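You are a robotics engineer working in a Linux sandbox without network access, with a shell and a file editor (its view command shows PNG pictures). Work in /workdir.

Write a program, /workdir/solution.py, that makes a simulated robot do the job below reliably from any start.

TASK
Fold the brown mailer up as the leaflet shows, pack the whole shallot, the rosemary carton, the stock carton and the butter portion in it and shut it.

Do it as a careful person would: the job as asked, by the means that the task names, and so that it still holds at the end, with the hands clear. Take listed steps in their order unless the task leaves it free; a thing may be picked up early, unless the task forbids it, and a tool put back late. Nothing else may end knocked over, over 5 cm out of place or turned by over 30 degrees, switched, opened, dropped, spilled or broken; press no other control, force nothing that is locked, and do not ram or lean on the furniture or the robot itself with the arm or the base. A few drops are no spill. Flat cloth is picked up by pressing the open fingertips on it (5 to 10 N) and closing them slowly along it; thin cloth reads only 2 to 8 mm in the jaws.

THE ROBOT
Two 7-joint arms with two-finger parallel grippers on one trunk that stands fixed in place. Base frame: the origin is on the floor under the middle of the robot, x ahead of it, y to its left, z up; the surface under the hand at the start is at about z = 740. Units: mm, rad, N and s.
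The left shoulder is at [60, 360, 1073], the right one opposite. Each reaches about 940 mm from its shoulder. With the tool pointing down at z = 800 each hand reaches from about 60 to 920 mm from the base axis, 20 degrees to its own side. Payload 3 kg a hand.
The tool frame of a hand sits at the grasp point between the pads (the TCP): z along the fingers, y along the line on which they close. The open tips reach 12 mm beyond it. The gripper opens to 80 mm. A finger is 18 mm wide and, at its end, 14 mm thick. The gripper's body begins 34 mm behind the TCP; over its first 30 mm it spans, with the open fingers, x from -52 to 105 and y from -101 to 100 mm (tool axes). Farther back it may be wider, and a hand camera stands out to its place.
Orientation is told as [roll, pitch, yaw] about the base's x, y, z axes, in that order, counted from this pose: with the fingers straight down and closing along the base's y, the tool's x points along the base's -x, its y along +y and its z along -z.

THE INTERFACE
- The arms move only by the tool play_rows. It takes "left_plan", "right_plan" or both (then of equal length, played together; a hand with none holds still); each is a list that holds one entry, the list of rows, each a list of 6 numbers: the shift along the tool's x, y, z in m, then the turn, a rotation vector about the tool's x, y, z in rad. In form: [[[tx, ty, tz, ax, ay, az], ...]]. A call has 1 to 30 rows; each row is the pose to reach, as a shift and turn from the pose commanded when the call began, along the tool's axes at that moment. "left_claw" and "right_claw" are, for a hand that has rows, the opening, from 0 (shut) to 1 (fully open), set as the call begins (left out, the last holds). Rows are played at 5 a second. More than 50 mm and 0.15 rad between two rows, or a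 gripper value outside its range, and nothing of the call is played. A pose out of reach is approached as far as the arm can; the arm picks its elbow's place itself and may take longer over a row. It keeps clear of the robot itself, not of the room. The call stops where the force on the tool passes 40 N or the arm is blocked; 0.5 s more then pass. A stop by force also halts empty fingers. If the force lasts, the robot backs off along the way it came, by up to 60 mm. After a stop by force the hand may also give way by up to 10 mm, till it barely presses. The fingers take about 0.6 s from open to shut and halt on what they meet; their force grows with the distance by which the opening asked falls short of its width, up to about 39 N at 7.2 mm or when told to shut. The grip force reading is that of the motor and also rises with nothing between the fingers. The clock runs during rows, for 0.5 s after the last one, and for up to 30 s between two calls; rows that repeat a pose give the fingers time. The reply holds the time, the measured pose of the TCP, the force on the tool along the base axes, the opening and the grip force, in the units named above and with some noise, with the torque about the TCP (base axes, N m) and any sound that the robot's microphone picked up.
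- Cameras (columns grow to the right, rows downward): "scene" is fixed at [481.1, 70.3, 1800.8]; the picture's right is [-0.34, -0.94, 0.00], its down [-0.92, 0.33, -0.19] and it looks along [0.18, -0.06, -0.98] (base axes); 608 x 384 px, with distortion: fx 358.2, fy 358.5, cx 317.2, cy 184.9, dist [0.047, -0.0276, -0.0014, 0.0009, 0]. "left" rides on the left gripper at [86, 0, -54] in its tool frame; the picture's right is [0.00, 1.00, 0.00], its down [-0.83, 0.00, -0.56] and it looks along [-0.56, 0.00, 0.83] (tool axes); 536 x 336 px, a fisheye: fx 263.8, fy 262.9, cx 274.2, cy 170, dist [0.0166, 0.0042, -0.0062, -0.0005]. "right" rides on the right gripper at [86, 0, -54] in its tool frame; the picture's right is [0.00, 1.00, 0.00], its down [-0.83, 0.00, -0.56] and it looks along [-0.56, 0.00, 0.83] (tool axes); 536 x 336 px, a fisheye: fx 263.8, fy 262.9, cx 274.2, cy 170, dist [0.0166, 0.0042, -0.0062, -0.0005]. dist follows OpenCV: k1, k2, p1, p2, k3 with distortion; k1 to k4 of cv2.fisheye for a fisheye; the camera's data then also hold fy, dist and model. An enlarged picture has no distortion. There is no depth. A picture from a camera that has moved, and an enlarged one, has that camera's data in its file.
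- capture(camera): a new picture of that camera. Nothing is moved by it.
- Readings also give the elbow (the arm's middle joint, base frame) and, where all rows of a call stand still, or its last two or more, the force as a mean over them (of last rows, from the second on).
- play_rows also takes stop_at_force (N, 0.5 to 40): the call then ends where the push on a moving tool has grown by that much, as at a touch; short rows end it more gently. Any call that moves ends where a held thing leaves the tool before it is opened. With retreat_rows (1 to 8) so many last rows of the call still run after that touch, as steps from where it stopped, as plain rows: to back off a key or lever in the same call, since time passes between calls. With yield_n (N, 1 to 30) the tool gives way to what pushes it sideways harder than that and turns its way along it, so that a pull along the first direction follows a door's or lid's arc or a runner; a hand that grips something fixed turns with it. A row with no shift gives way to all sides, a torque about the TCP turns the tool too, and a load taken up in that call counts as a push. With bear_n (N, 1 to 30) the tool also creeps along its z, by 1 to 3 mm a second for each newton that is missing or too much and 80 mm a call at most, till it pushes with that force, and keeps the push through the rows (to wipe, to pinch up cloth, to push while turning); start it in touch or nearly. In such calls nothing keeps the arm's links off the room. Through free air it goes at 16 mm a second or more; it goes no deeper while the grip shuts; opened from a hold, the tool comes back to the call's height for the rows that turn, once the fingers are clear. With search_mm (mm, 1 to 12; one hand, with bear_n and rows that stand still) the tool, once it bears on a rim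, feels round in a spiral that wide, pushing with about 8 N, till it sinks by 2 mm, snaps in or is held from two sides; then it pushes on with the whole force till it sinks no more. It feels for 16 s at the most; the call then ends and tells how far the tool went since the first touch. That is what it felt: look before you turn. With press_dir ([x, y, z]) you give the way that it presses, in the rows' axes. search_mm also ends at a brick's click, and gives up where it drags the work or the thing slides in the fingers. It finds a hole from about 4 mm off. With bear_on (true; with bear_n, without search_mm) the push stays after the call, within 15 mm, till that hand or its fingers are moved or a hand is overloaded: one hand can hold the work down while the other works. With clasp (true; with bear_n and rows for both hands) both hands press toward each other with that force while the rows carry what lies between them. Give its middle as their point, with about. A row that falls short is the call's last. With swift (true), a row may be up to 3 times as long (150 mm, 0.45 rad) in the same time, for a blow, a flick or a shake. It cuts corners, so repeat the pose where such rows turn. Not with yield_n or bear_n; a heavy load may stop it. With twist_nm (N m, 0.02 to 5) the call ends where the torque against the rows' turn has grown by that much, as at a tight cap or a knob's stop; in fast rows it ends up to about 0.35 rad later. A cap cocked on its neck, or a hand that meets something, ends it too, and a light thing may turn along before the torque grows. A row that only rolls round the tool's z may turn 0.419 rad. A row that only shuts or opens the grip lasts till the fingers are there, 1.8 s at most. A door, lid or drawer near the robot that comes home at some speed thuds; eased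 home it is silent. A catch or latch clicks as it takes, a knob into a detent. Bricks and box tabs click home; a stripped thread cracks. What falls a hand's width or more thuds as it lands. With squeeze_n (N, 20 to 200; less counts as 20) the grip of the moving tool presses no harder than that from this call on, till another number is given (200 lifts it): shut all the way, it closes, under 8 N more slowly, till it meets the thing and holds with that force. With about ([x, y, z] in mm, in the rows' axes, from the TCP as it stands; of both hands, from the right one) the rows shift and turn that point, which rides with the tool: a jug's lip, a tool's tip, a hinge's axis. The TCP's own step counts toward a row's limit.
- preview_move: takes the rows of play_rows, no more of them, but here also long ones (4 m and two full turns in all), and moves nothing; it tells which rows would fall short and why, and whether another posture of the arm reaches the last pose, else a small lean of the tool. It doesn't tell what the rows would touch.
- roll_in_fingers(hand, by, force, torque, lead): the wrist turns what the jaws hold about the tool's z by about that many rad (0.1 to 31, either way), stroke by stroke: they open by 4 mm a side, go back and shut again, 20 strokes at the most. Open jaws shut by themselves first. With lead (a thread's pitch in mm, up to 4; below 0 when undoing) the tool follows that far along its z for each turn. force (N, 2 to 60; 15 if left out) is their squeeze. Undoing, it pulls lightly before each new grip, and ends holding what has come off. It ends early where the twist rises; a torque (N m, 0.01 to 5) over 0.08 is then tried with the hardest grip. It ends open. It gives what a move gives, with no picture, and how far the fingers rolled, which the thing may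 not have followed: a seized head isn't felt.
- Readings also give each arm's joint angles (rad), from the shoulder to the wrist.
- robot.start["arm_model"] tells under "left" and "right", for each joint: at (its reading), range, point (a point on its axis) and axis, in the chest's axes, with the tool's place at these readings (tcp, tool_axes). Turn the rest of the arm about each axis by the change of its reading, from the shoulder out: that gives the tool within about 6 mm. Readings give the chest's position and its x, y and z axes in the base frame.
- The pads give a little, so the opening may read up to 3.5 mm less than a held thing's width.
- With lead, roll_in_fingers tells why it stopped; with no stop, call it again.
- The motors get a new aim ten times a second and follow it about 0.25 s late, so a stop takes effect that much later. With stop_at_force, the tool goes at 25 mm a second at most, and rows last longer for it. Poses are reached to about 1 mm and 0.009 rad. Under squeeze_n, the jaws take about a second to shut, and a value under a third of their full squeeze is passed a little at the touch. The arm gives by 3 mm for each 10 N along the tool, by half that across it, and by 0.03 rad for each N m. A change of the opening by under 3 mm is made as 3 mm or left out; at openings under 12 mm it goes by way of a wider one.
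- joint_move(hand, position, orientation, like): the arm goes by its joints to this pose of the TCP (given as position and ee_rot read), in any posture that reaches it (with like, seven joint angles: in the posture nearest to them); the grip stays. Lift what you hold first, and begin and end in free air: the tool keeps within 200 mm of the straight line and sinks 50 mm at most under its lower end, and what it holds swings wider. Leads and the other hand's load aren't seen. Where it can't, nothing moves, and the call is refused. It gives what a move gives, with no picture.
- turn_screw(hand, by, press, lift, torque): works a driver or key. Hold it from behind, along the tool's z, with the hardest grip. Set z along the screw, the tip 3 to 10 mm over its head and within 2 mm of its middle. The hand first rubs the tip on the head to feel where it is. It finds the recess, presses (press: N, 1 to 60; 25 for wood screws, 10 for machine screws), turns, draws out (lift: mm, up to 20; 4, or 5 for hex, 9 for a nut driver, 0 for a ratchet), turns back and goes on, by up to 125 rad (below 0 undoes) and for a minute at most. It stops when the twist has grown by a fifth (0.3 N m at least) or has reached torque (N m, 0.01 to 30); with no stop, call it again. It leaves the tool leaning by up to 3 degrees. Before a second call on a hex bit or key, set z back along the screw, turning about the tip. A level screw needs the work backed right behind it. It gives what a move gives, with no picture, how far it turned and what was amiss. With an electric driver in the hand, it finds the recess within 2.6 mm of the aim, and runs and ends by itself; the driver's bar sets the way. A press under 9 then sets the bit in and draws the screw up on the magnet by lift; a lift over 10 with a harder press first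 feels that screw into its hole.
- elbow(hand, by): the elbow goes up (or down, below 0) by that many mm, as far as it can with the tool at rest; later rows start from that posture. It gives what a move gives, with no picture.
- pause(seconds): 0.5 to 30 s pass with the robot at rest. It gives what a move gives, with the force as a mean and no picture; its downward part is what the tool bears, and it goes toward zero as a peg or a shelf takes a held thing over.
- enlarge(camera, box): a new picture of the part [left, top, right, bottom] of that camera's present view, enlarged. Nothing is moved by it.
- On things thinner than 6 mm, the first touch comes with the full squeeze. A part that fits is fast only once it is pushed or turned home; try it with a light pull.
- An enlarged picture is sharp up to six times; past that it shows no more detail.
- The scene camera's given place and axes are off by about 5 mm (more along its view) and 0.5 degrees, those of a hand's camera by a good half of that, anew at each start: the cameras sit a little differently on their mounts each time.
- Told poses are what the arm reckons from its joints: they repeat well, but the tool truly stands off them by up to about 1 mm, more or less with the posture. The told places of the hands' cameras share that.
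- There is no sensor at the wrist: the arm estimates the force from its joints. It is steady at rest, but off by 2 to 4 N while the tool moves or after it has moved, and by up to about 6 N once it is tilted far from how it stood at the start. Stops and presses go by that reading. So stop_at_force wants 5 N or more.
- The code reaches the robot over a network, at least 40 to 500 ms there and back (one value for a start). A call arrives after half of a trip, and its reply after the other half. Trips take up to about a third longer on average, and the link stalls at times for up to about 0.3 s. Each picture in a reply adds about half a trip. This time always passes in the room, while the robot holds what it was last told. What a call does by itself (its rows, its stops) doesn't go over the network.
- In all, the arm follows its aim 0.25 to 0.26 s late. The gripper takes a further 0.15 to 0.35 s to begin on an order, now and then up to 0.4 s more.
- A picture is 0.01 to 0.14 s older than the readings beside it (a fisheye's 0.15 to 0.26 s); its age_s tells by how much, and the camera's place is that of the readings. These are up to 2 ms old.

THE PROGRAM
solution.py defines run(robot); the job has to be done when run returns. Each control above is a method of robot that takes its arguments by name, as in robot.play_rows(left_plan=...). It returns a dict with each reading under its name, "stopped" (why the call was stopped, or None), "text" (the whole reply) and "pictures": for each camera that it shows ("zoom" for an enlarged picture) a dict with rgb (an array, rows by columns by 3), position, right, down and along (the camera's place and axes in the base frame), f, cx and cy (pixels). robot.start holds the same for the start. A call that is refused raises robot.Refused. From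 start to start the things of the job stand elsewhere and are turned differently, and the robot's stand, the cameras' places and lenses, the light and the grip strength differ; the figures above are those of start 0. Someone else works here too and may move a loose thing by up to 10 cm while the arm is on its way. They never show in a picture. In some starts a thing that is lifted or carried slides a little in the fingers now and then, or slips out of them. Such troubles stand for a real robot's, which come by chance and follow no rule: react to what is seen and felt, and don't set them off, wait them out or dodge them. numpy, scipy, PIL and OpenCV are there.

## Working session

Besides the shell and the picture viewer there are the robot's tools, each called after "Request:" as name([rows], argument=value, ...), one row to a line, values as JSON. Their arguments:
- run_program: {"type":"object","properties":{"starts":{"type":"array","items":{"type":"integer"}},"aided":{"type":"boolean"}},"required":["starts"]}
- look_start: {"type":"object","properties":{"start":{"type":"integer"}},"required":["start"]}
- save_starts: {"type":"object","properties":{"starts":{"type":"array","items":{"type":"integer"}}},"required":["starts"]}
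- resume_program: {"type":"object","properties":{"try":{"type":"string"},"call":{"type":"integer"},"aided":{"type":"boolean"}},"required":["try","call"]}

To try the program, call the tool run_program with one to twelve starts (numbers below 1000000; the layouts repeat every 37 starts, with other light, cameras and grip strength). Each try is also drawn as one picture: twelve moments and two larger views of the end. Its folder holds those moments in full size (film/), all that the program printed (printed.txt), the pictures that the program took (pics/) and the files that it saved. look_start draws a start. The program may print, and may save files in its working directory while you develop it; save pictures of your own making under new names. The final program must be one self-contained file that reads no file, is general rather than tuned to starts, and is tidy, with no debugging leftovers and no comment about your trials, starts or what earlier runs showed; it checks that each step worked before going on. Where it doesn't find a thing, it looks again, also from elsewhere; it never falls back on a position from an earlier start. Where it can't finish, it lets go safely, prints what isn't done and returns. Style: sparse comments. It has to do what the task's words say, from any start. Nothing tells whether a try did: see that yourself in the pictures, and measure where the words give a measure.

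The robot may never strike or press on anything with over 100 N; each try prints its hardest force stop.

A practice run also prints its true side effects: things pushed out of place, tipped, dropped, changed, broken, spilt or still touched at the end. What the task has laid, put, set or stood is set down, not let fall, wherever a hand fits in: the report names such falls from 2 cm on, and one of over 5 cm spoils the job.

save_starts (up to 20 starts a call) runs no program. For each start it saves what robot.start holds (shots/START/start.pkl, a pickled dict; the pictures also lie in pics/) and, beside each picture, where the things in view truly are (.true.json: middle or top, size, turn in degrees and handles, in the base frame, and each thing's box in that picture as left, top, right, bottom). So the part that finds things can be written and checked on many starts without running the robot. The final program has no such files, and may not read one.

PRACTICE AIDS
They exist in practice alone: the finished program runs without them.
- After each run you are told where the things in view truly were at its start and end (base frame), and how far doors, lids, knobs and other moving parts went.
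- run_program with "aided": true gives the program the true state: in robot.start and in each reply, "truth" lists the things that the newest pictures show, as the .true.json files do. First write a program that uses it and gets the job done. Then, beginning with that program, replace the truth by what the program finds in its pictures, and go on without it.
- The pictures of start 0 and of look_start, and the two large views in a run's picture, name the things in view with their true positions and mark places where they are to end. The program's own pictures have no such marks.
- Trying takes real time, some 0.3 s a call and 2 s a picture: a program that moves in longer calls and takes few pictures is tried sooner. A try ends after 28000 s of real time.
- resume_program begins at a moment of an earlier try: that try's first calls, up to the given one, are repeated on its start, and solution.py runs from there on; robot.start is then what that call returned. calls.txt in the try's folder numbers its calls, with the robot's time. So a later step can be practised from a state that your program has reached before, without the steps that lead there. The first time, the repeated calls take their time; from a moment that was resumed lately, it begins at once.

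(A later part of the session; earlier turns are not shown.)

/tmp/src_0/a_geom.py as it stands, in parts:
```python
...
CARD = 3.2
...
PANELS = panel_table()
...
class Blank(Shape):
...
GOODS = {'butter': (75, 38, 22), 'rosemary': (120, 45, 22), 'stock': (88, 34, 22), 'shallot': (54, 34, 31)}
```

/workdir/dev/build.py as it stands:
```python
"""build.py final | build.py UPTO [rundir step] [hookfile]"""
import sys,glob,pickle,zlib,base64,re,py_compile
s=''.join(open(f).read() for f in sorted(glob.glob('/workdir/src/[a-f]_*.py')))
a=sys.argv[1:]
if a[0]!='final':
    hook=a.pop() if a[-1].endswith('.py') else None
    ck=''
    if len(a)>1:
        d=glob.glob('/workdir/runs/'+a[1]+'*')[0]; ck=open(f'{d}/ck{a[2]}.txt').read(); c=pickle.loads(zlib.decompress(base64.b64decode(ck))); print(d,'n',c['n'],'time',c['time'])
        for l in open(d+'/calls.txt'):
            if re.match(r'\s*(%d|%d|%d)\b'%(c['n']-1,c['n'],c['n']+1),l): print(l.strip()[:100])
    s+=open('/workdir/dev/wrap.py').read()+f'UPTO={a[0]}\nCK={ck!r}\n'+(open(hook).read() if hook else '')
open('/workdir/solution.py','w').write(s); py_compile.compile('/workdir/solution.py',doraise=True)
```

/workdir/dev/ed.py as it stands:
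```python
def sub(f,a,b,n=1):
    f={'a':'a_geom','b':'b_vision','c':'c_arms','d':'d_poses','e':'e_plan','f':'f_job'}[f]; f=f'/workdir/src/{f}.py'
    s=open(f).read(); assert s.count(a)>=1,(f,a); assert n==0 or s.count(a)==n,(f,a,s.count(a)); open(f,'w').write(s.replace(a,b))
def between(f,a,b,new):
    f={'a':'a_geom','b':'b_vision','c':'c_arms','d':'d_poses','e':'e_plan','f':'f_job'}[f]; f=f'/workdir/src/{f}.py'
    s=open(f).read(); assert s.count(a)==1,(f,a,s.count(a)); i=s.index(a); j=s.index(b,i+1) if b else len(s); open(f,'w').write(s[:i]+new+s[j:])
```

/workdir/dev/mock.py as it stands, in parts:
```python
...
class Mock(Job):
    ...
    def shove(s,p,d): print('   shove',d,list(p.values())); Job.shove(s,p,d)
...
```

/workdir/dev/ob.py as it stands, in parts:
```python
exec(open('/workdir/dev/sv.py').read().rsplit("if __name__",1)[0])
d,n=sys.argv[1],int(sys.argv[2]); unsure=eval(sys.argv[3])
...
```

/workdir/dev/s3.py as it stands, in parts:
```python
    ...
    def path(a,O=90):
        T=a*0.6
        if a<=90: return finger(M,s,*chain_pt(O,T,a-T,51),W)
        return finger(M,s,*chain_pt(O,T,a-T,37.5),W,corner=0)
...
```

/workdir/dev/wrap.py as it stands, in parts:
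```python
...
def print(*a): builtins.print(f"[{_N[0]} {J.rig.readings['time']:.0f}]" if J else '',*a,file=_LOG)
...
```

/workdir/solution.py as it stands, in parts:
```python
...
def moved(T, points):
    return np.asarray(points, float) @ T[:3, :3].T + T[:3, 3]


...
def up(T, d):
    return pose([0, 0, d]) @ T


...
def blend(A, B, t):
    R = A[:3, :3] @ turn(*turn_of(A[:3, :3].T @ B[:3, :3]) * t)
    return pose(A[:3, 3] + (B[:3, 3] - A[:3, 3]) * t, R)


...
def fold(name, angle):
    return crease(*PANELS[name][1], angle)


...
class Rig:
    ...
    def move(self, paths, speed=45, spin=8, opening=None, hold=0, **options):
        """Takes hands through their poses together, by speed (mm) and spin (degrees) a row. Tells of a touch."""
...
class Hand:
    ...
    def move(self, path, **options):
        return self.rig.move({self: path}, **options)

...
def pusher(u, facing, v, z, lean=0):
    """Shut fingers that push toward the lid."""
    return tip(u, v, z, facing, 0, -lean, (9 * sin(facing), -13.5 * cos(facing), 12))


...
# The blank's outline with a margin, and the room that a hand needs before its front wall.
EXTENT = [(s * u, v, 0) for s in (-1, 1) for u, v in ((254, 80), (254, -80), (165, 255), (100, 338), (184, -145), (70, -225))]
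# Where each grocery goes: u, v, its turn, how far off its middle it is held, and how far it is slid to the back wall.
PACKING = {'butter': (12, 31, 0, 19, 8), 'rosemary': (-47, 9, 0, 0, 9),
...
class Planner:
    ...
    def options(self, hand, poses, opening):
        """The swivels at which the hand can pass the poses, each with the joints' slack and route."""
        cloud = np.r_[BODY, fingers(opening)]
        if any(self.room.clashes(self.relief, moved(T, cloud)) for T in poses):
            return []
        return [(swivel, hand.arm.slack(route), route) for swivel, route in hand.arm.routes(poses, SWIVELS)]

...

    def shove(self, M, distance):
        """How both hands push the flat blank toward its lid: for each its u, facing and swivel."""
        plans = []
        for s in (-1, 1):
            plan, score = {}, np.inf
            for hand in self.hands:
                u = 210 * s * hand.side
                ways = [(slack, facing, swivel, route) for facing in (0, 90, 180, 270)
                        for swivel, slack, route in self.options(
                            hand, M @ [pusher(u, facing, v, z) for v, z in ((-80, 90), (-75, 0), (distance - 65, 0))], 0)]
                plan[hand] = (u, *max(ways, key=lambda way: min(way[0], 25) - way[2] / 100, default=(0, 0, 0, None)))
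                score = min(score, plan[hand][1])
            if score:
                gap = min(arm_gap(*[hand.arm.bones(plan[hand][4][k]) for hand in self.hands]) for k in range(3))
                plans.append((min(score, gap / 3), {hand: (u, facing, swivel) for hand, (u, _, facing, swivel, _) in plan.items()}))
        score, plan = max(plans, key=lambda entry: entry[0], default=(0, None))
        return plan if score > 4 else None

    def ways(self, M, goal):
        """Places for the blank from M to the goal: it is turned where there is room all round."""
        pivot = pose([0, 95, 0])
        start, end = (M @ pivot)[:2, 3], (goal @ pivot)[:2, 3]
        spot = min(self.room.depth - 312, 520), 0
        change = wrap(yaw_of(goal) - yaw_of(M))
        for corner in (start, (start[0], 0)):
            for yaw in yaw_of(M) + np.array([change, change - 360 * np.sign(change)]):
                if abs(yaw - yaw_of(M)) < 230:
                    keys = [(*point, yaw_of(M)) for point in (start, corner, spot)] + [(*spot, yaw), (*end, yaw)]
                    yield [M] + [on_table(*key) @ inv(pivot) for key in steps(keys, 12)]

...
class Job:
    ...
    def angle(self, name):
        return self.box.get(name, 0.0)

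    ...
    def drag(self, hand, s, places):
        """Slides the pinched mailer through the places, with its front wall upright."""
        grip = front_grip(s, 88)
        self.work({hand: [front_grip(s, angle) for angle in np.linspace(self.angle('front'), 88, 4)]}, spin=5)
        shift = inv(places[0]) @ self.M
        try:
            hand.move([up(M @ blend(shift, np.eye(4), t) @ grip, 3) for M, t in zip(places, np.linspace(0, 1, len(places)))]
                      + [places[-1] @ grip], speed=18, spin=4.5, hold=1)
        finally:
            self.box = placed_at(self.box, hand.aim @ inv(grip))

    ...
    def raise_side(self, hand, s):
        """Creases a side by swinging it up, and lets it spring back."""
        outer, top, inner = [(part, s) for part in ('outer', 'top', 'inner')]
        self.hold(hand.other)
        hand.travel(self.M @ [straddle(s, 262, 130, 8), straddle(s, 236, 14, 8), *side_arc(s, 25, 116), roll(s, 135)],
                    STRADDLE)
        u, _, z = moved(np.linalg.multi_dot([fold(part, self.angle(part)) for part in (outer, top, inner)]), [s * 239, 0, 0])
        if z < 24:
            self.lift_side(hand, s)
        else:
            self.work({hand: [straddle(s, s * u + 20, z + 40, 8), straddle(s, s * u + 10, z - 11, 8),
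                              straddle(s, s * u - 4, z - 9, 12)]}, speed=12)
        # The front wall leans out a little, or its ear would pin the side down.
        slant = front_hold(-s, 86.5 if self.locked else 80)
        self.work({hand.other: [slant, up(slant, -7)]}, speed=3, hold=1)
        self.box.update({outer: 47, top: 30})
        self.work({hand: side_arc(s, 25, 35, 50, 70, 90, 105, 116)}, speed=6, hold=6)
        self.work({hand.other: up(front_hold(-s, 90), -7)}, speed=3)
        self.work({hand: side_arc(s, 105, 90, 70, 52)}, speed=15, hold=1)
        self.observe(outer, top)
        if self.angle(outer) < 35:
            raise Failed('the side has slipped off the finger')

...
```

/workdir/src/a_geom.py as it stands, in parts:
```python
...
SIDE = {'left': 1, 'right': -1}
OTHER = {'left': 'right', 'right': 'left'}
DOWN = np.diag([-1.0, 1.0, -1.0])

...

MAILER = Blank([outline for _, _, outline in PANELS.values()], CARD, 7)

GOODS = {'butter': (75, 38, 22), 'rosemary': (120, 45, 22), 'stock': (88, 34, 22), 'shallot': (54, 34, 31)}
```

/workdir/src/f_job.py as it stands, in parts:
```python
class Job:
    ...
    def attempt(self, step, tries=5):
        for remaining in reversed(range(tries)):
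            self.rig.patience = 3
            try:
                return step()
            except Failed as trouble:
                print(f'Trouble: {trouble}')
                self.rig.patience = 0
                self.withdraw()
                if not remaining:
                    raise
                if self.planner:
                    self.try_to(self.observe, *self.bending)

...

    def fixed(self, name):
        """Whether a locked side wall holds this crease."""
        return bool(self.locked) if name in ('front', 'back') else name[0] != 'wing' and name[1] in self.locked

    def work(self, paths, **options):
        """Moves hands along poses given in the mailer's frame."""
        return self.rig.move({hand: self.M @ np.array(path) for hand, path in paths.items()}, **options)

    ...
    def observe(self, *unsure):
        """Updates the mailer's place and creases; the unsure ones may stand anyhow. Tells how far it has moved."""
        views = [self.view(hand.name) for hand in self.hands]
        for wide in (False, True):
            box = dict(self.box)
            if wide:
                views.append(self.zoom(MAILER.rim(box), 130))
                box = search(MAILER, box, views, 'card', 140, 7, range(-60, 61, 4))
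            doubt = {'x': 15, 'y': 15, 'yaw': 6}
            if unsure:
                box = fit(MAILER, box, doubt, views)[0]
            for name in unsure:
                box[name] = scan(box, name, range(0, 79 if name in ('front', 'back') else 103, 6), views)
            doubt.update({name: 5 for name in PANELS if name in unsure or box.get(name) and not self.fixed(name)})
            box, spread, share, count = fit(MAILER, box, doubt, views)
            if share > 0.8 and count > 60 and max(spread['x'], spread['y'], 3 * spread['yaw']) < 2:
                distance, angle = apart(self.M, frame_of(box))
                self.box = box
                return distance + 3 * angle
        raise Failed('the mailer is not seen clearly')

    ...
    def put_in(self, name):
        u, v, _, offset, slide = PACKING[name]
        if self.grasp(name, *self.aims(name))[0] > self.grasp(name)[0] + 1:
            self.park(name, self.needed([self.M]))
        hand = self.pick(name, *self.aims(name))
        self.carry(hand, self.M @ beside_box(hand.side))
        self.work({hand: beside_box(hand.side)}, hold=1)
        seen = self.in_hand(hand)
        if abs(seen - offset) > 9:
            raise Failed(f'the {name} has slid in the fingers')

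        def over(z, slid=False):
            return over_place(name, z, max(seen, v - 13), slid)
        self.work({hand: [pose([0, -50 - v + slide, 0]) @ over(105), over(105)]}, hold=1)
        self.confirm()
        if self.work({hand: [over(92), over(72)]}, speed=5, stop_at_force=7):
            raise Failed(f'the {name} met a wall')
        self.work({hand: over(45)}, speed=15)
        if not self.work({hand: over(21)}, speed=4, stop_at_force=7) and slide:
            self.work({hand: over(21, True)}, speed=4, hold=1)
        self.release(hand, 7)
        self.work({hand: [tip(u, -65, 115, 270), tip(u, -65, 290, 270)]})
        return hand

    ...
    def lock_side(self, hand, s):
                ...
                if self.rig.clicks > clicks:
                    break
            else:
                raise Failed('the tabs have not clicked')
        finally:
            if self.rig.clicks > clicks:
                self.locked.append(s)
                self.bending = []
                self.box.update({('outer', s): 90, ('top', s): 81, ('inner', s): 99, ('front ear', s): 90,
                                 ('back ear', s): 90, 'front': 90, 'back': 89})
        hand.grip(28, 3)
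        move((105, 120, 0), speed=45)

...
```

View /workdir/view/a.png

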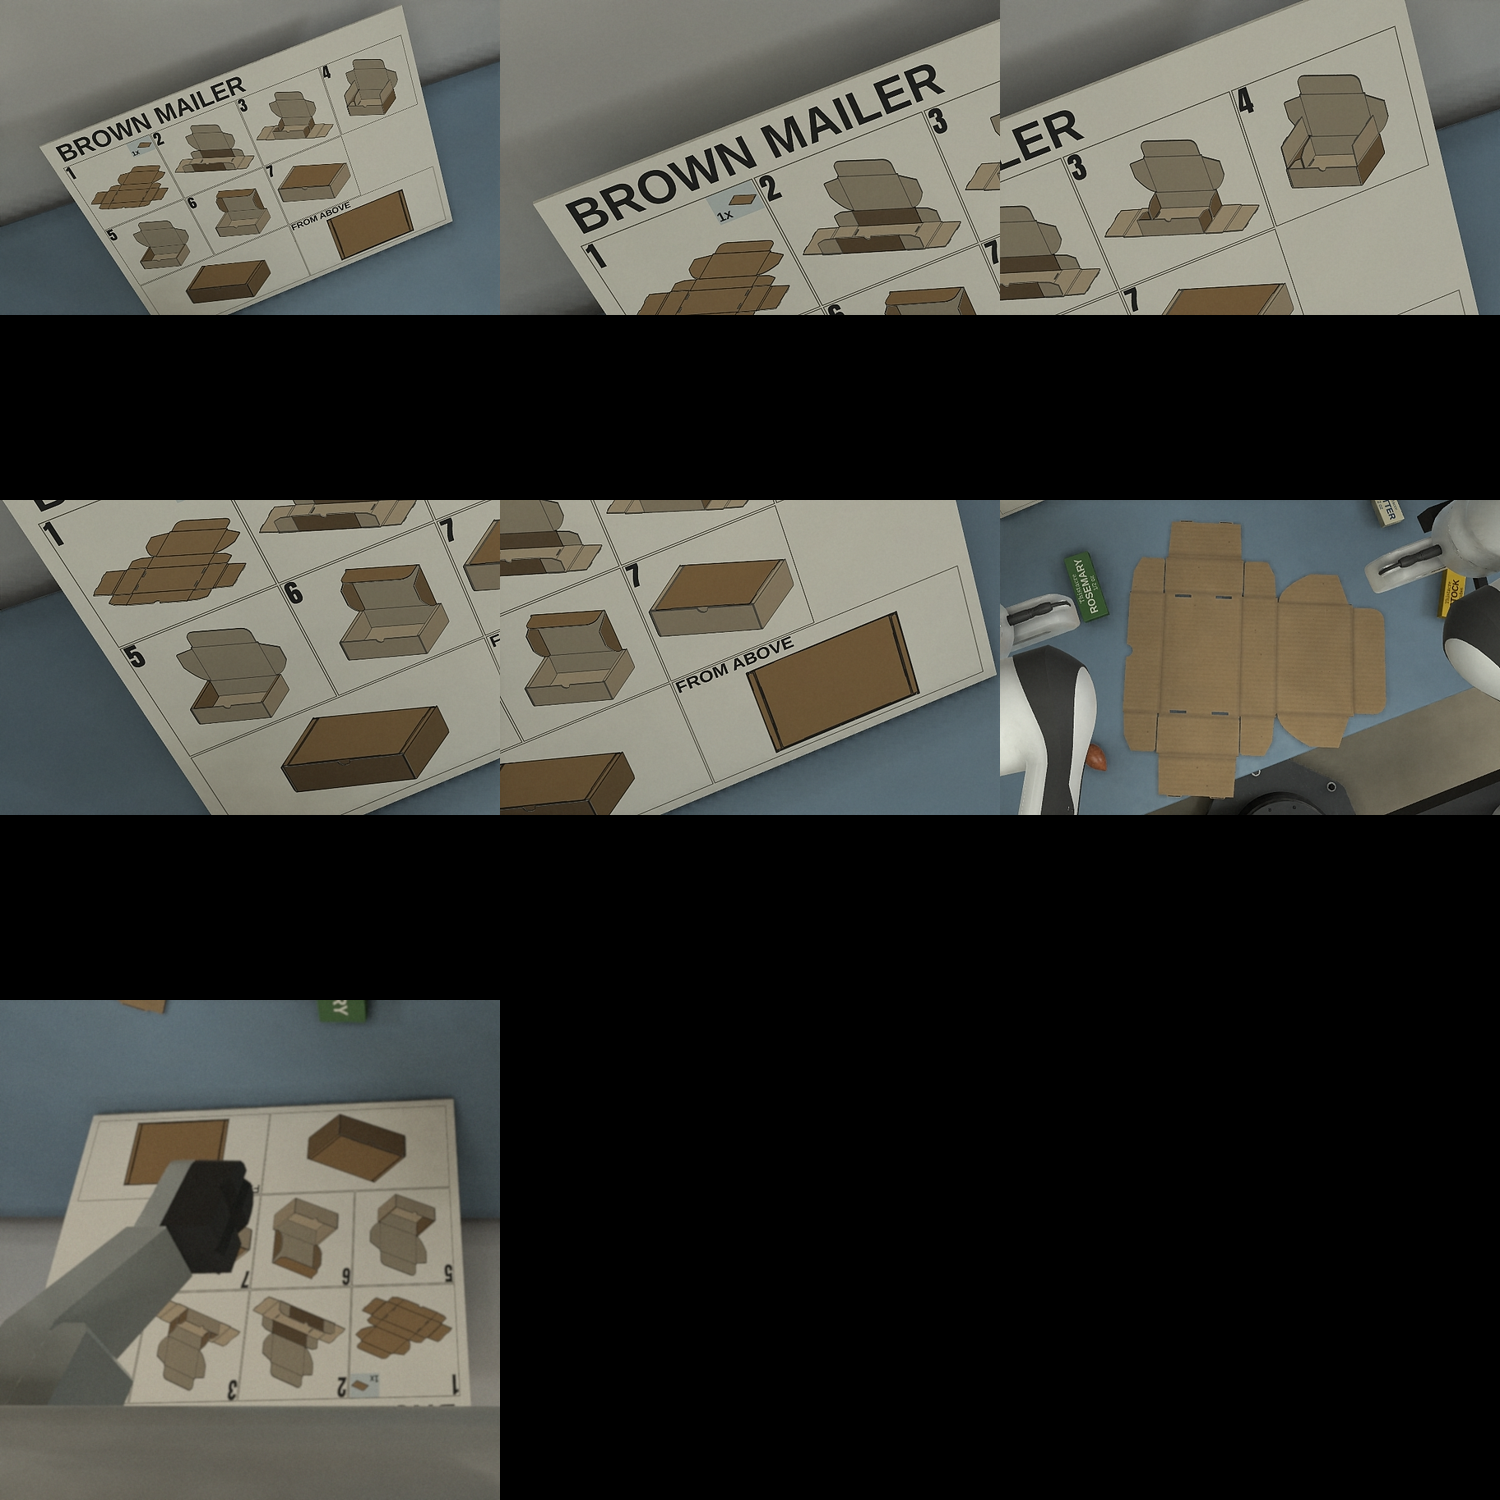

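```bash
cd /workdir; cp -r src src_bak_1840; cat > /tmp/e1.py <<'EOF'
import sys; sys.path.insert(0,'/workdir/dev')
from ed import *
sub('a',"OTHER = {'left': 'right', 'right': 'left'}\n","")
sub('a',"""MAILER = Blank([outline for _, _, outline in PANELS.values()], CARD, 7)

GOODS""","""def locked_creases(s):
    return {'front': 90, 'back': 89, ('front ear', s): 90, ('back ear', s): 90,
            ('outer', s): 90, ('top', s): 81, ('inner', s): 99}


MAILER = Blank([outline for _, _, outline in PANELS.values()], CARD, 7)
GOODS""")
between('f',"    def fixed(self, name):","    def work(","")
sub('f',"""            doubt.update({name: 5 for name in PANELS if name in unsure or box.get(name) and not self.fixed(name)})
""","""            fixed = [name for s in self.locked for name in locked_creases(s)]
            doubt.update({name: 5 for name in PANELS if name in unsure or box.get(name) and name not in fixed})
""")
sub('f',"if share > 0.8 and count > 60 and","if share > 0.8 - 0.15 * wide and count > 60 and")
sub('f',"""                self.box.update({('outer', s): 90, ('top', s): 81, ('inner', s): 99, ('front ear', s): 90,
                                 ('back ear', s): 90, 'front': 90, 'back': 89})
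""","""                self.box.update(locked_creases(s))
""")
sub('f',"""        if not self.work({hand: over(21)}, speed=4, stop_at_force=7) and slide:
            self.work({hand: over(21, True)}, speed=4, hold=1)
""","""        low = 27 if name == 'shallot' else 21
        if not self.work({hand: over(low)}, speed=4, stop_at_force=7) and slide:
            self.work({hand: over(low, True)}, speed=4, hold=1)
""")
sub('f',"            except Failed as trouble:\n                print(f'Trouble: {trouble}')\n                self.rig.patience = 0","            except (Failed, ValueError) as trouble:\n                print(f'Trouble: {trouble}')\n                self.rig.patience = 0")
sub('f',"        except Failed as trouble:\n            print(f'Trouble: {trouble}')\n            return False","        except (Failed, ValueError) as trouble:\n            print(f'Trouble: {trouble}')\n            return False")
EOF
python3 /tmp/e1.py; grep -n "OTHER" src/*.py dev/wrap.py; awk 'length>120{print FILENAME": "FNR": "length}' src/*.py; cat dev/wrap.py; python3 -c "import numpy as np; print(np.linalg.LinAlgError.__mro__)"
```

```text
src/d_poses.py: 159: 126
src/e_plan.py: 55: 122
src/e_plan.py: 60: 132
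src/f_job.py: 439: 124
src/f_job.py: 594: 125


# ---- development wrapper
import builtins, json, pickle, zlib, base64, time as _time, traceback, sys
_LOG=open('log.txt','w',buffering=1); _TR=open('trace.jsonl','w',buffering=1)
J=None; _N=[0]; _T0=_time.time()
def print(*a): builtins.print(f"[{_N[0]} {J.rig.readings['time']:.0f}]" if J else '',*a,file=_LOG)
SHORT={'front wall':'front','back wall':'back','lid':'lid','tuck flap':'flap'}
for _s,_n in ((-1,'left'),(1,'right')):
    SHORT.update({f'{_n} front ear':('front ear',_s),f'{_n} back ear':('back ear',_s),f'{_n} outer wall':('outer',_s),f'{_n} wall top':('top',_s),f'{_n} inner wall':('inner',_s),f'{_n} lid wing':('wing',_s)})
TN={'butter':'butter portion','rosemary':'rosemary carton','stock':'stock carton','shallot':'whole shallot'}
def _short(k): return k if isinstance(k,str) else 'LR'[k[1]>0]+''.join(w[0] for w in k[0].split())
def _truth(): return {t['name']:t for t in J.rig.readings.get('truth',[])}
def _tframe():
    t=_truth()
    if 'brown mailer' not in t: return None
    m=t['brown mailer']; c=np.array(m['centre'],float); a=m['yaw']
    loc={'left outer wall':(-108.2,0),'right outer wall':(108.2,0),'front wall':(0,-69),'back wall':(0,69)}
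    for k,l in (('left inner wall',(-178,0)),('right inner wall',(178,0)),('lid',(0,132.2)),('tuck flap',(0,266.6))):
        if 'brown mailer '+k in t and abs(t['brown mailer '+k]['pivot'][2]-741.6)<1.5: loc[k]=l
    A=[(0,0)];B=[c[:2]]
    for k,l in loc.items():
        if 'brown mailer '+k in t: A.append(l); B.append(t['brown mailer '+k]['pivot'][:2])
    A=np.array(A,float);B=np.array(B,float)
    if len(A)>2:
        a0=A-A.mean(0); b0=B-B.mean(0); a=np.degrees(np.arctan2((a0[:,0]*b0[:,1]-a0[:,1]*b0[:,0]).sum(),(a0*b0).sum()))
        c[:2]=B.mean(0)-turn(z=a)[:2,:2]@A.mean(0)
    return on_table(c[0],c[1],a)
def _tang(): t=_truth(); return {v:t['brown mailer '+k]['now'] for k,v in SHORT.items() if 'brown mailer '+k in t}
def _state():
    b=J.box
    if not b: return ''
    M=_tframe(); A=_tang(); s='(%.0f %.0f %.0f)'%(b['x'],b['y'],b['yaw'])
    if M is not None: d=inv(M)@J.M; s+=' err(%.1f %.1f %.1f)'%(d[0,3],d[1,3],yaw_of(d))
    return s+' '+' '.join(f"{_short(k)}={b.get(k,0):.0f}"+(f"/{A[k]:.0f}" if k in A else '') for k in PANELS if b.get(k) or abs(A.get(k,0))>2)
def _where():
    f=sys._getframe(); L=[]
    while f:
        if isinstance(f.f_locals.get('self'),Job) and f.f_code.co_name not in ('work','both','attempt','<lambda>','<listcomp>','view'): L.append(f'{f.f_code.co_name}:{f.f_lineno}')
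        f=f.f_back
    return '<'.join(L[:3])
def _notes(r): return ' / '.join(l for l in r['text'].split('\n') if not l.startswith(('left_','right_','time','chest')) and 'joints allow' not in l)
_call=Rig.call
def call(self,control,**k):
    r=_call(self,control,**k); _N[0]+=1
    if J:
        R=self.readings; t=_truth(); M=_tframe()
        _TR.write(json.dumps(dict({k:v for k,v in R.items() if k.startswith(('left_','right_','time'))},n=_N[0],c=control,at=_where(),note=_notes(r),
            box={str(k):v for k,v in (J.box or {}).items()},err={n:c.error.tolist() for n,c in J.cameras.items()},
            tm=None if M is None else [M[0,3],M[1,3],yaw_of(M),t['brown mailer']['centre'][2]],ta={_short(k):v for k,v in _tang().items()},
            ti={n:t[k]['centre']+[t[k]['yaw'],t[k].get('tilt')] for n,k in TN.items() if k in t}),default=float)+'\n')
        if control not in('capture','enlarge') and (r['stopped'] or 'heard' in r['text'] or 'out of reach' in r['text']) and 'as much as was asked' not in r['text']: print('  !',_where(),_notes(r)[:150])
    return r
Rig.call=call
_fit=fit; _last=[None]
def fit(*a,**k): r=_fit(*a,**k); _last[0]=r; return r
_observe=Job.observe
def observe(self,*a,**k):
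    try: r=_observe(self,*a,**k)
    finally: L=_last[0]; print('  obs',_where().replace('observe:','').split('<',1)[-1],'sh%.2f n%d sp%.1f'%(L[2],L[3],max(L[1]['x'],L[1]['y'],3*L[1]['yaw'])),_state())
    return r
Job.observe=observe
_find=find_item
def find_item(name,views,*a,**k):
    r=_find(name,views,*a,**k); t=_truth().get(TN[name])
    e='' if not(r and t) else 'err(%.1f %.1f %.0f)'%(r['x']-t['centre'][0],r['y']-t['centre'][1],wrap(r['yaw']-t['yaw'],180))
    if J.planner or not r or (t and np.hypot(r['x']-t['centre'][0],r['y']-t['centre'][1])>3): print('  item',name,r and '(%.0f %.0f %.0f) w%d sc%.2f'%(r['x'],r['y'],r['yaw'],r['size'][1],r['score']),e)
    return r
_inhand=Job.in_hand
def in_hand(self,hand,*a):
    r=_inhand(self,hand,*a); t=_truth().get(TN[hand.holds]); T=hand.at()
    print('  inhand',hand.holds,np.round(r,1),t and np.round((T[:2,3]-t['centre'][:2])@T[:2,0],1)); return r
Job.in_hand=in_hand
_li=Job.look_inside
def look_inside(self,hand):
    r=_li(self,hand); t=_truth(); M=_tframe()
    print('  inside',' '.join(f"{n} {4*len(c)/np.prod(GOODS[n][:2]):.2f} {np.percentile(c,(1,99),0).T.round().astype(int).tolist()}"+(str(moved(inv(M),t[TN[n]]['centre']).round().astype(int).tolist()) if TN[n] in t and M is not None else '') for n,c in r.items())); return r
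Job.look_inside=look_inside
def _save(k):
    d={a:v for a,v in J.__dict__.items() if a not in('rig','hands','scene','planner','lead','room','cameras')}
    d=dict(job=d,lead=J.lead.name,room=J.room.__dict__,cams={n:c.__dict__ for n,c in J.cameras.items()},hands={h.name:(h.aim,h.holds,h.adrift) for h in J.hands},k=k,n=_N[0],
           start={a:v for a,v in J.rig.robot.start.items() if a in('arm_model','chest position','chest axes')},time=J.rig.readings['time'])
    open(f'ck{k}.txt','w').write(base64.b64encode(zlib.compress(pickle.dumps(d))).decode())
def run(robot):
    global J
    ck=CK and pickle.loads(zlib.decompress(base64.b64decode(CK)))
    if ck:
        for a,v in ck['start'].items(): robot.start.setdefault(a,v)
    J=job=Job(robot); k0=0
    try:
        if ck:
            job.__dict__.update(ck['job']); job.locked=ck['job'].get('locked',[s for s in(-1,1) if job.angle(('outer',s))>80]); job.lead=getattr(job.rig,ck['lead']); job.room=Room.__new__(Room); job.room.__dict__.update(ck['room']); job.planner=Planner(job.hands,job.room)
            for n in job.items: job.items[n]['name']=n
            for n,c in ck['cams'].items(): job.cameras[n].__dict__.update(c)
            for h in job.hands: h.aim,h.holds,h.adrift=ck['hands'][h.name]
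            k0=ck['k']; _N[0]=ck['n']; job.scene=job.view('scene')
        hook(job)
        for k,(name,step) in enumerate(job.steps()):
            if k<k0: continue
            if k>UPTO: return
            t=_time.process_time(); print(f'== {k} {name}')
            if not job.try_to(job.attempt,step): print('NOT DONE',name); return
            _save(k+1); print(f'   ok cpu{_time.process_time()-t:.0f} real{_time.time()-_T0:.0f}',_state())
        job.withdraw(); print('DONE',_state())
    except Exception: print(traceback.format_exc())
def hook(job): pass
(<class 'numpy.linalg.LinAlgError'>, <class 'ValueError'>, <class 'Exception'>, <class 'BaseException'>, <class 'object'>)
```

```bash
cd /workdir; cat > /tmp/e2.py <<'EOF'
import sys; sys.path.insert(0,'/workdir/dev')
from ed import *
sub('d',"""EXTENT = [(s * u, v, 0) for s in (-1, 1) for u, v in ((254, 80), (254, -80), (165, 255), (100, 338), (184, -145), (70, -225))]""",
"""EXTENT = [(s * u, v, 0) for s in (-1, 1)
          for u, v in ((254, 80), (254, -80), (165, 255), (100, 338), (184, -145), (70, -225))]""")
between('e',"    def shove(self, M, distance):","    def ways(",'''    def shove(self, M, distance):
        """How both hands push the flat blank toward its lid: for each its u, facing and swivel."""
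        plans = []
        stroke = (-80, 90), (-75, 0), (distance - 65, 0)
        for s in (-1, 1):
            plan, slacks, bones = {}, [], []
            for hand in self.hands:
                u = 210 * s * hand.side
                ways = [(*way, facing) for facing in (0, 90, 180, 270)
                        for way in self.options(hand, M @ [pusher(u, facing, v, z) for v, z in stroke], 0)]
                if ways:
                    swivel, slack, route, facing = max(ways, key=lambda way: min(way[1], 25) - way[0] / 100)
                    plan[hand] = u, facing, swivel
                    slacks.append(slack)
                    bones.append([hand.arm.bones(q) for q in route])
            if len(plan) == 2:
                plans.append((min(*slacks, min(map(arm_gap, *bones)) / 3), plan))
        score, plan = max(plans, key=lambda entry: entry[0], default=(0, None))
        return plan if score > 4 else None

''')
sub('f',"""        try:
            hand.move([up(M @ blend(shift, np.eye(4), t) @ grip, 3) for M, t in zip(places, np.linspace(0, 1, len(places)))]
                      + [places[-1] @ grip], speed=18, spin=4.5, hold=1)
""","""        path = [up(M @ blend(shift, np.eye(4), t) @ grip, 3) for M, t in zip(places, np.linspace(0, 1, len(places)))]
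        try:
            hand.move(path + [places[-1] @ grip], speed=18, spin=4.5, hold=1)
""")
sub('f',"""        u, _, z = moved(np.linalg.multi_dot([fold(part, self.angle(part)) for part in (outer, top, inner)]), [s * 239, 0, 0])
""","""        chain = np.linalg.multi_dot([fold(part, self.angle(part)) for part in (outer, top, inner)])
        u, _, z = moved(chain, [s * 239, 0, 0])
""")
EOF
python3 /tmp/e2.py; awk 'length>120{print FILENAME": "FNR": "length}' src/*.py; python3 dev/build.py final; grep -n -B4 -E "^(# (Vision|The arms|Hand poses|Planning)|class Job)" solution.py | cut -c1-80; (time python3 dev/mock.py 14 99) 2>&1 | tail -15; cat dev/mock.py | head -60
```

```text
208-MAILER = Blank([outline for _, _, outline in PANELS.values()], CARD, 7)
209-GOODS = {'butter': (75, 38, 22), 'rosemary': (120, 45, 22), 'stock': (88, 34
210-
211-
212:# Vision. Colours are told relative to the table's: warmth is log(R / B), gr
--
534-    a, b = item['size'][0] / 2 + margin, item['size'][1] / 2 + margin
535-    return moved(frame_of(item), [(u, v, 0) for u, v in rectangle(-a, a, -b,
536-
537-
538:# The arms. A hand's attitude is split into a lean and a yaw, so that wide t
--
859-                return gone
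860-        raise Failed('nothing was felt where it was seen')
861-
862-
863:# Hand poses in the mailer's frame.
--
1022-PACKING = {'butter': (12, 31, 0, 19, 8), 'rosemary': (-47, 9, 0, 0, 9),
1023-           'stock': (54, -8, 0, 13, 0), 'shallot': (6, -31, 33, 0, 0)}
1024-
1025-
1026:# Planning: which hand does what, in which posture.
--
1158-                return spot
1159-        raise Failed('there is no free spot on the table')
1160-
1161-
1162:class Job:
Traceback (most recent call last):
  File "/workdir/dev/mock.py", line 114, in <module>
    for i in eval(sys.argv[1]): mock(i,int(sys.argv[2]),len(sys.argv)>3)
             ~~~~^^^^^^^^^^^^^
TypeError: 'int' object is not iterable

real	0m0.857s
user	0m0.829s
sys	0m0.113s
exec(open('/workdir/dev/vt.py').read())
import pickle,os,builtins
N={'butter':'butter portion','rosemary':'rosemary carton','stock':'stock carton','shallot':'whole shallot'}
BOXES=np.array([[[-24,-104,-115],[24,104,-34]],[[-52,-16,-85],[-28,16,-44]],[[76,-16,-85],[113,16,-48]],[[24,-8,-100],[80,8,-68]],[[-45,-45,-260],[45,45,-105]],[[-30,-92,-165],[30,92,-115]],[[-10,-60,-34],[10,60,12]]],float)
PTS=np.concatenate([block(B[0,0],B[1,0],B[0,1],B[1,1],B[0,2],B[1,2],22) for B in BOXES])
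def hand_gap(A,B):
    if norm(A[:3,3]-B[:3,3])>480: return 300
    return min(norm(np.maximum(0,np.maximum(X[0]-P,P-X[1])),axis=1).min() for T in (inv(A)@B,inv(B)@A) for P in [moved(T,PTS)] for X in BOXES)
def box_gap(T,box,w,parts=BODY):
    P=moved(T,parts); best=(1e9,None)
    for (n,(_,_,o)),F in zip(PANELS.items(),MAILER.frames(box)):
        Q=moved(inv(F),P); d=np.hypot(np.minimum(depth_in(o,Q),0),Q[:,2]-1.6).min()-1.6
        best=min(best,(d,str(n)))
    return best
class Fake:
    class Refused(Exception): pass
    def __init__(s,i):
        s.start=pickle.load(open(f'/workdir/shots/{i}/start.pkl','rb')); s.r={k:v for k,v in s.start.items() if k.startswith(('left_','right_'))}
        s.arm={h:Arm(s.start,h) for h in SIDE}; s.q={h:np.degrees(s.r[h+'_joint angles']) for h in SIDE}
        s.T={h:pose(s.r[h+'_position'],Rotation.from_euler('xyz',s.r[h+'_ee_rot']).as_matrix()@DOWN) for h in SIDE}; s.t=0; s.n=0; s.job=None; s.reset(); s.verbose=False; s.heard=''
    def reset(s): s.worst={}
    def note(s,k,v,tag=''):
        if v<s.worst.get(k,(1e9,))[0]:
            f=sys._getframe(); L=[]
            while f:
                if 'f_job' in f.f_code.co_filename and f.f_code.co_name not in('work','both','attempt','try_to','run','<lambda>'): L.append(f'{f.f_code.co_name}:{f.f_lineno}')
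                f=f.f_back
            s.worst[k]=(round(v),str(tag)+'@'+'<'.join(L[:2]))
    def audit(s,hs):
        for h in hs:
            a=s.arm[h]; m=np.minimum(s.q[h]-a.range[:,0],a.range[:,1]-s.q[h]); s.note('slack',a.slack(s.q[h]),h[0]+'q%d'%(np.argmin(m)+1))
            j=s.job
            if j.room:
                P=moved(s.T[h],np.r_[BODY,fingers(s.r[h+'_grip_width'])]); s.note('clash',-j.room.clashes(j.planner.relief,P),h[0])
                if s.T[h][2,3]<TABLE+330 and s.verbose: s.note('box',*box_gap(s.T[h],j.box,0))
                if s.T[h][2,3]<TABLE+330 and s.verbose and s.free: s.note('tipbox',*box_gap(s.T[h],j.box,0,fingers(s.r[h+'_grip_width'])))
                low=P[P[:,2]<TABLE+40]
                if len(low) and s.verbose: s.note('lowy',335-np.abs(low[:,1]).max(),h[0])
        if all(np.isfinite(s.q[h]).all() for h in SIDE): s.note('arm',arm_gap(*[s.arm[h].bones(s.q[h]) for h in SIDE]))
        s.note('hand',hand_gap(s.T['left'],s.T['right']))
    def reply(s):
        for h in SIDE:
            s.r[h+'_position']=s.T[h][:3,3].tolist(); s.r[h+'_ee_rot']=Rotation.from_matrix(s.T[h][:3,:3]@DOWN).as_euler('xyz').tolist(); s.r[h+'_joint angles']=np.radians(s.q[h]).tolist()
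        s.n+=1; s.t+=0.8; return dict(s.r,text='heard: click, click',stopped=None)
    def play_rows(s,**k):
        hs=[h for h in SIDE if h+'_plan' in k]; T0=dict(s.T); R={h:np.array(k[h+'_plan'][0]) for h in hs}; n=len(R[hs[0]]); assert 1<=n<=30 and all(len(R[h])==n for h in hs)
        json.dumps(k); s.free='travel' in [f.f_code.co_name for f in frames()]
        for h in hs:
            if h+'_claw' in k:
                c=k[h+'_claw']; assert 0<=c<=1; s.r[h+'_grip_width']=max(c*80,s.thing)
        for i in range(n):
            for h in hs:
                T=T0[h]@pose(R[h][i,:3]*1000,turn(*np.degrees(R[h][i,3:]))); d,a=apart(T,s.T[h]); assert d<=50 and a<=8.59,(d,a)
                s.T[h]=T; q=s.arm[h].solve(T,s.q[h])
                if not np.isfinite(q).all(): s.note('slack',-99,h[0])
                else: s.q[h]=q
            if i%2==0 or i==n-1: s.audit(hs)
        s.t+=n*0.2; return s.reply()
    thing=3
    def joint_move(s,hand,position,orientation,like):
```

```bash
cd /workdir; (time python3 dev/mock.py [14,30] 99) 2>&1 | tail -12 | cut -c1-220; python3 dev/build.py 15
```

```text
   drag left 1 128 [480. 120.]
   drag right 1 180 [485.   0.]
   fold in a front ear t=395 n=142 sw=9 pics=34 {'slack': (9, 'lq4@fold_ear:551')}
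   fold in a front ear t=494 n=175 sw=15 pics=42 {'slack': (5, 'rq4@rest:68<let_go:536')}
   roll and lock a side wall t=638 n=231 sw=20 pics=50 {'slack': (5, 'lq4@rest:68<let_go:536'), 'hand': (34, '@raise_side:606<fold_side:566')}
   roll and lock a side wall t=734 n=270 sw=23 pics=58 {'hand': (24, '@fold_side:580')}
   fold in the lid wings t=971 n=377 sw=32 pics=78 {'clash': (-1, 'r@crease_wings:722')}
   shut the lid t=1028 n=396 sw=37 pics=82 {'clash': (-2, 'r@shut:750')}

real	0m58.971s
user	0m59.005s
sys	0m0.104s
```

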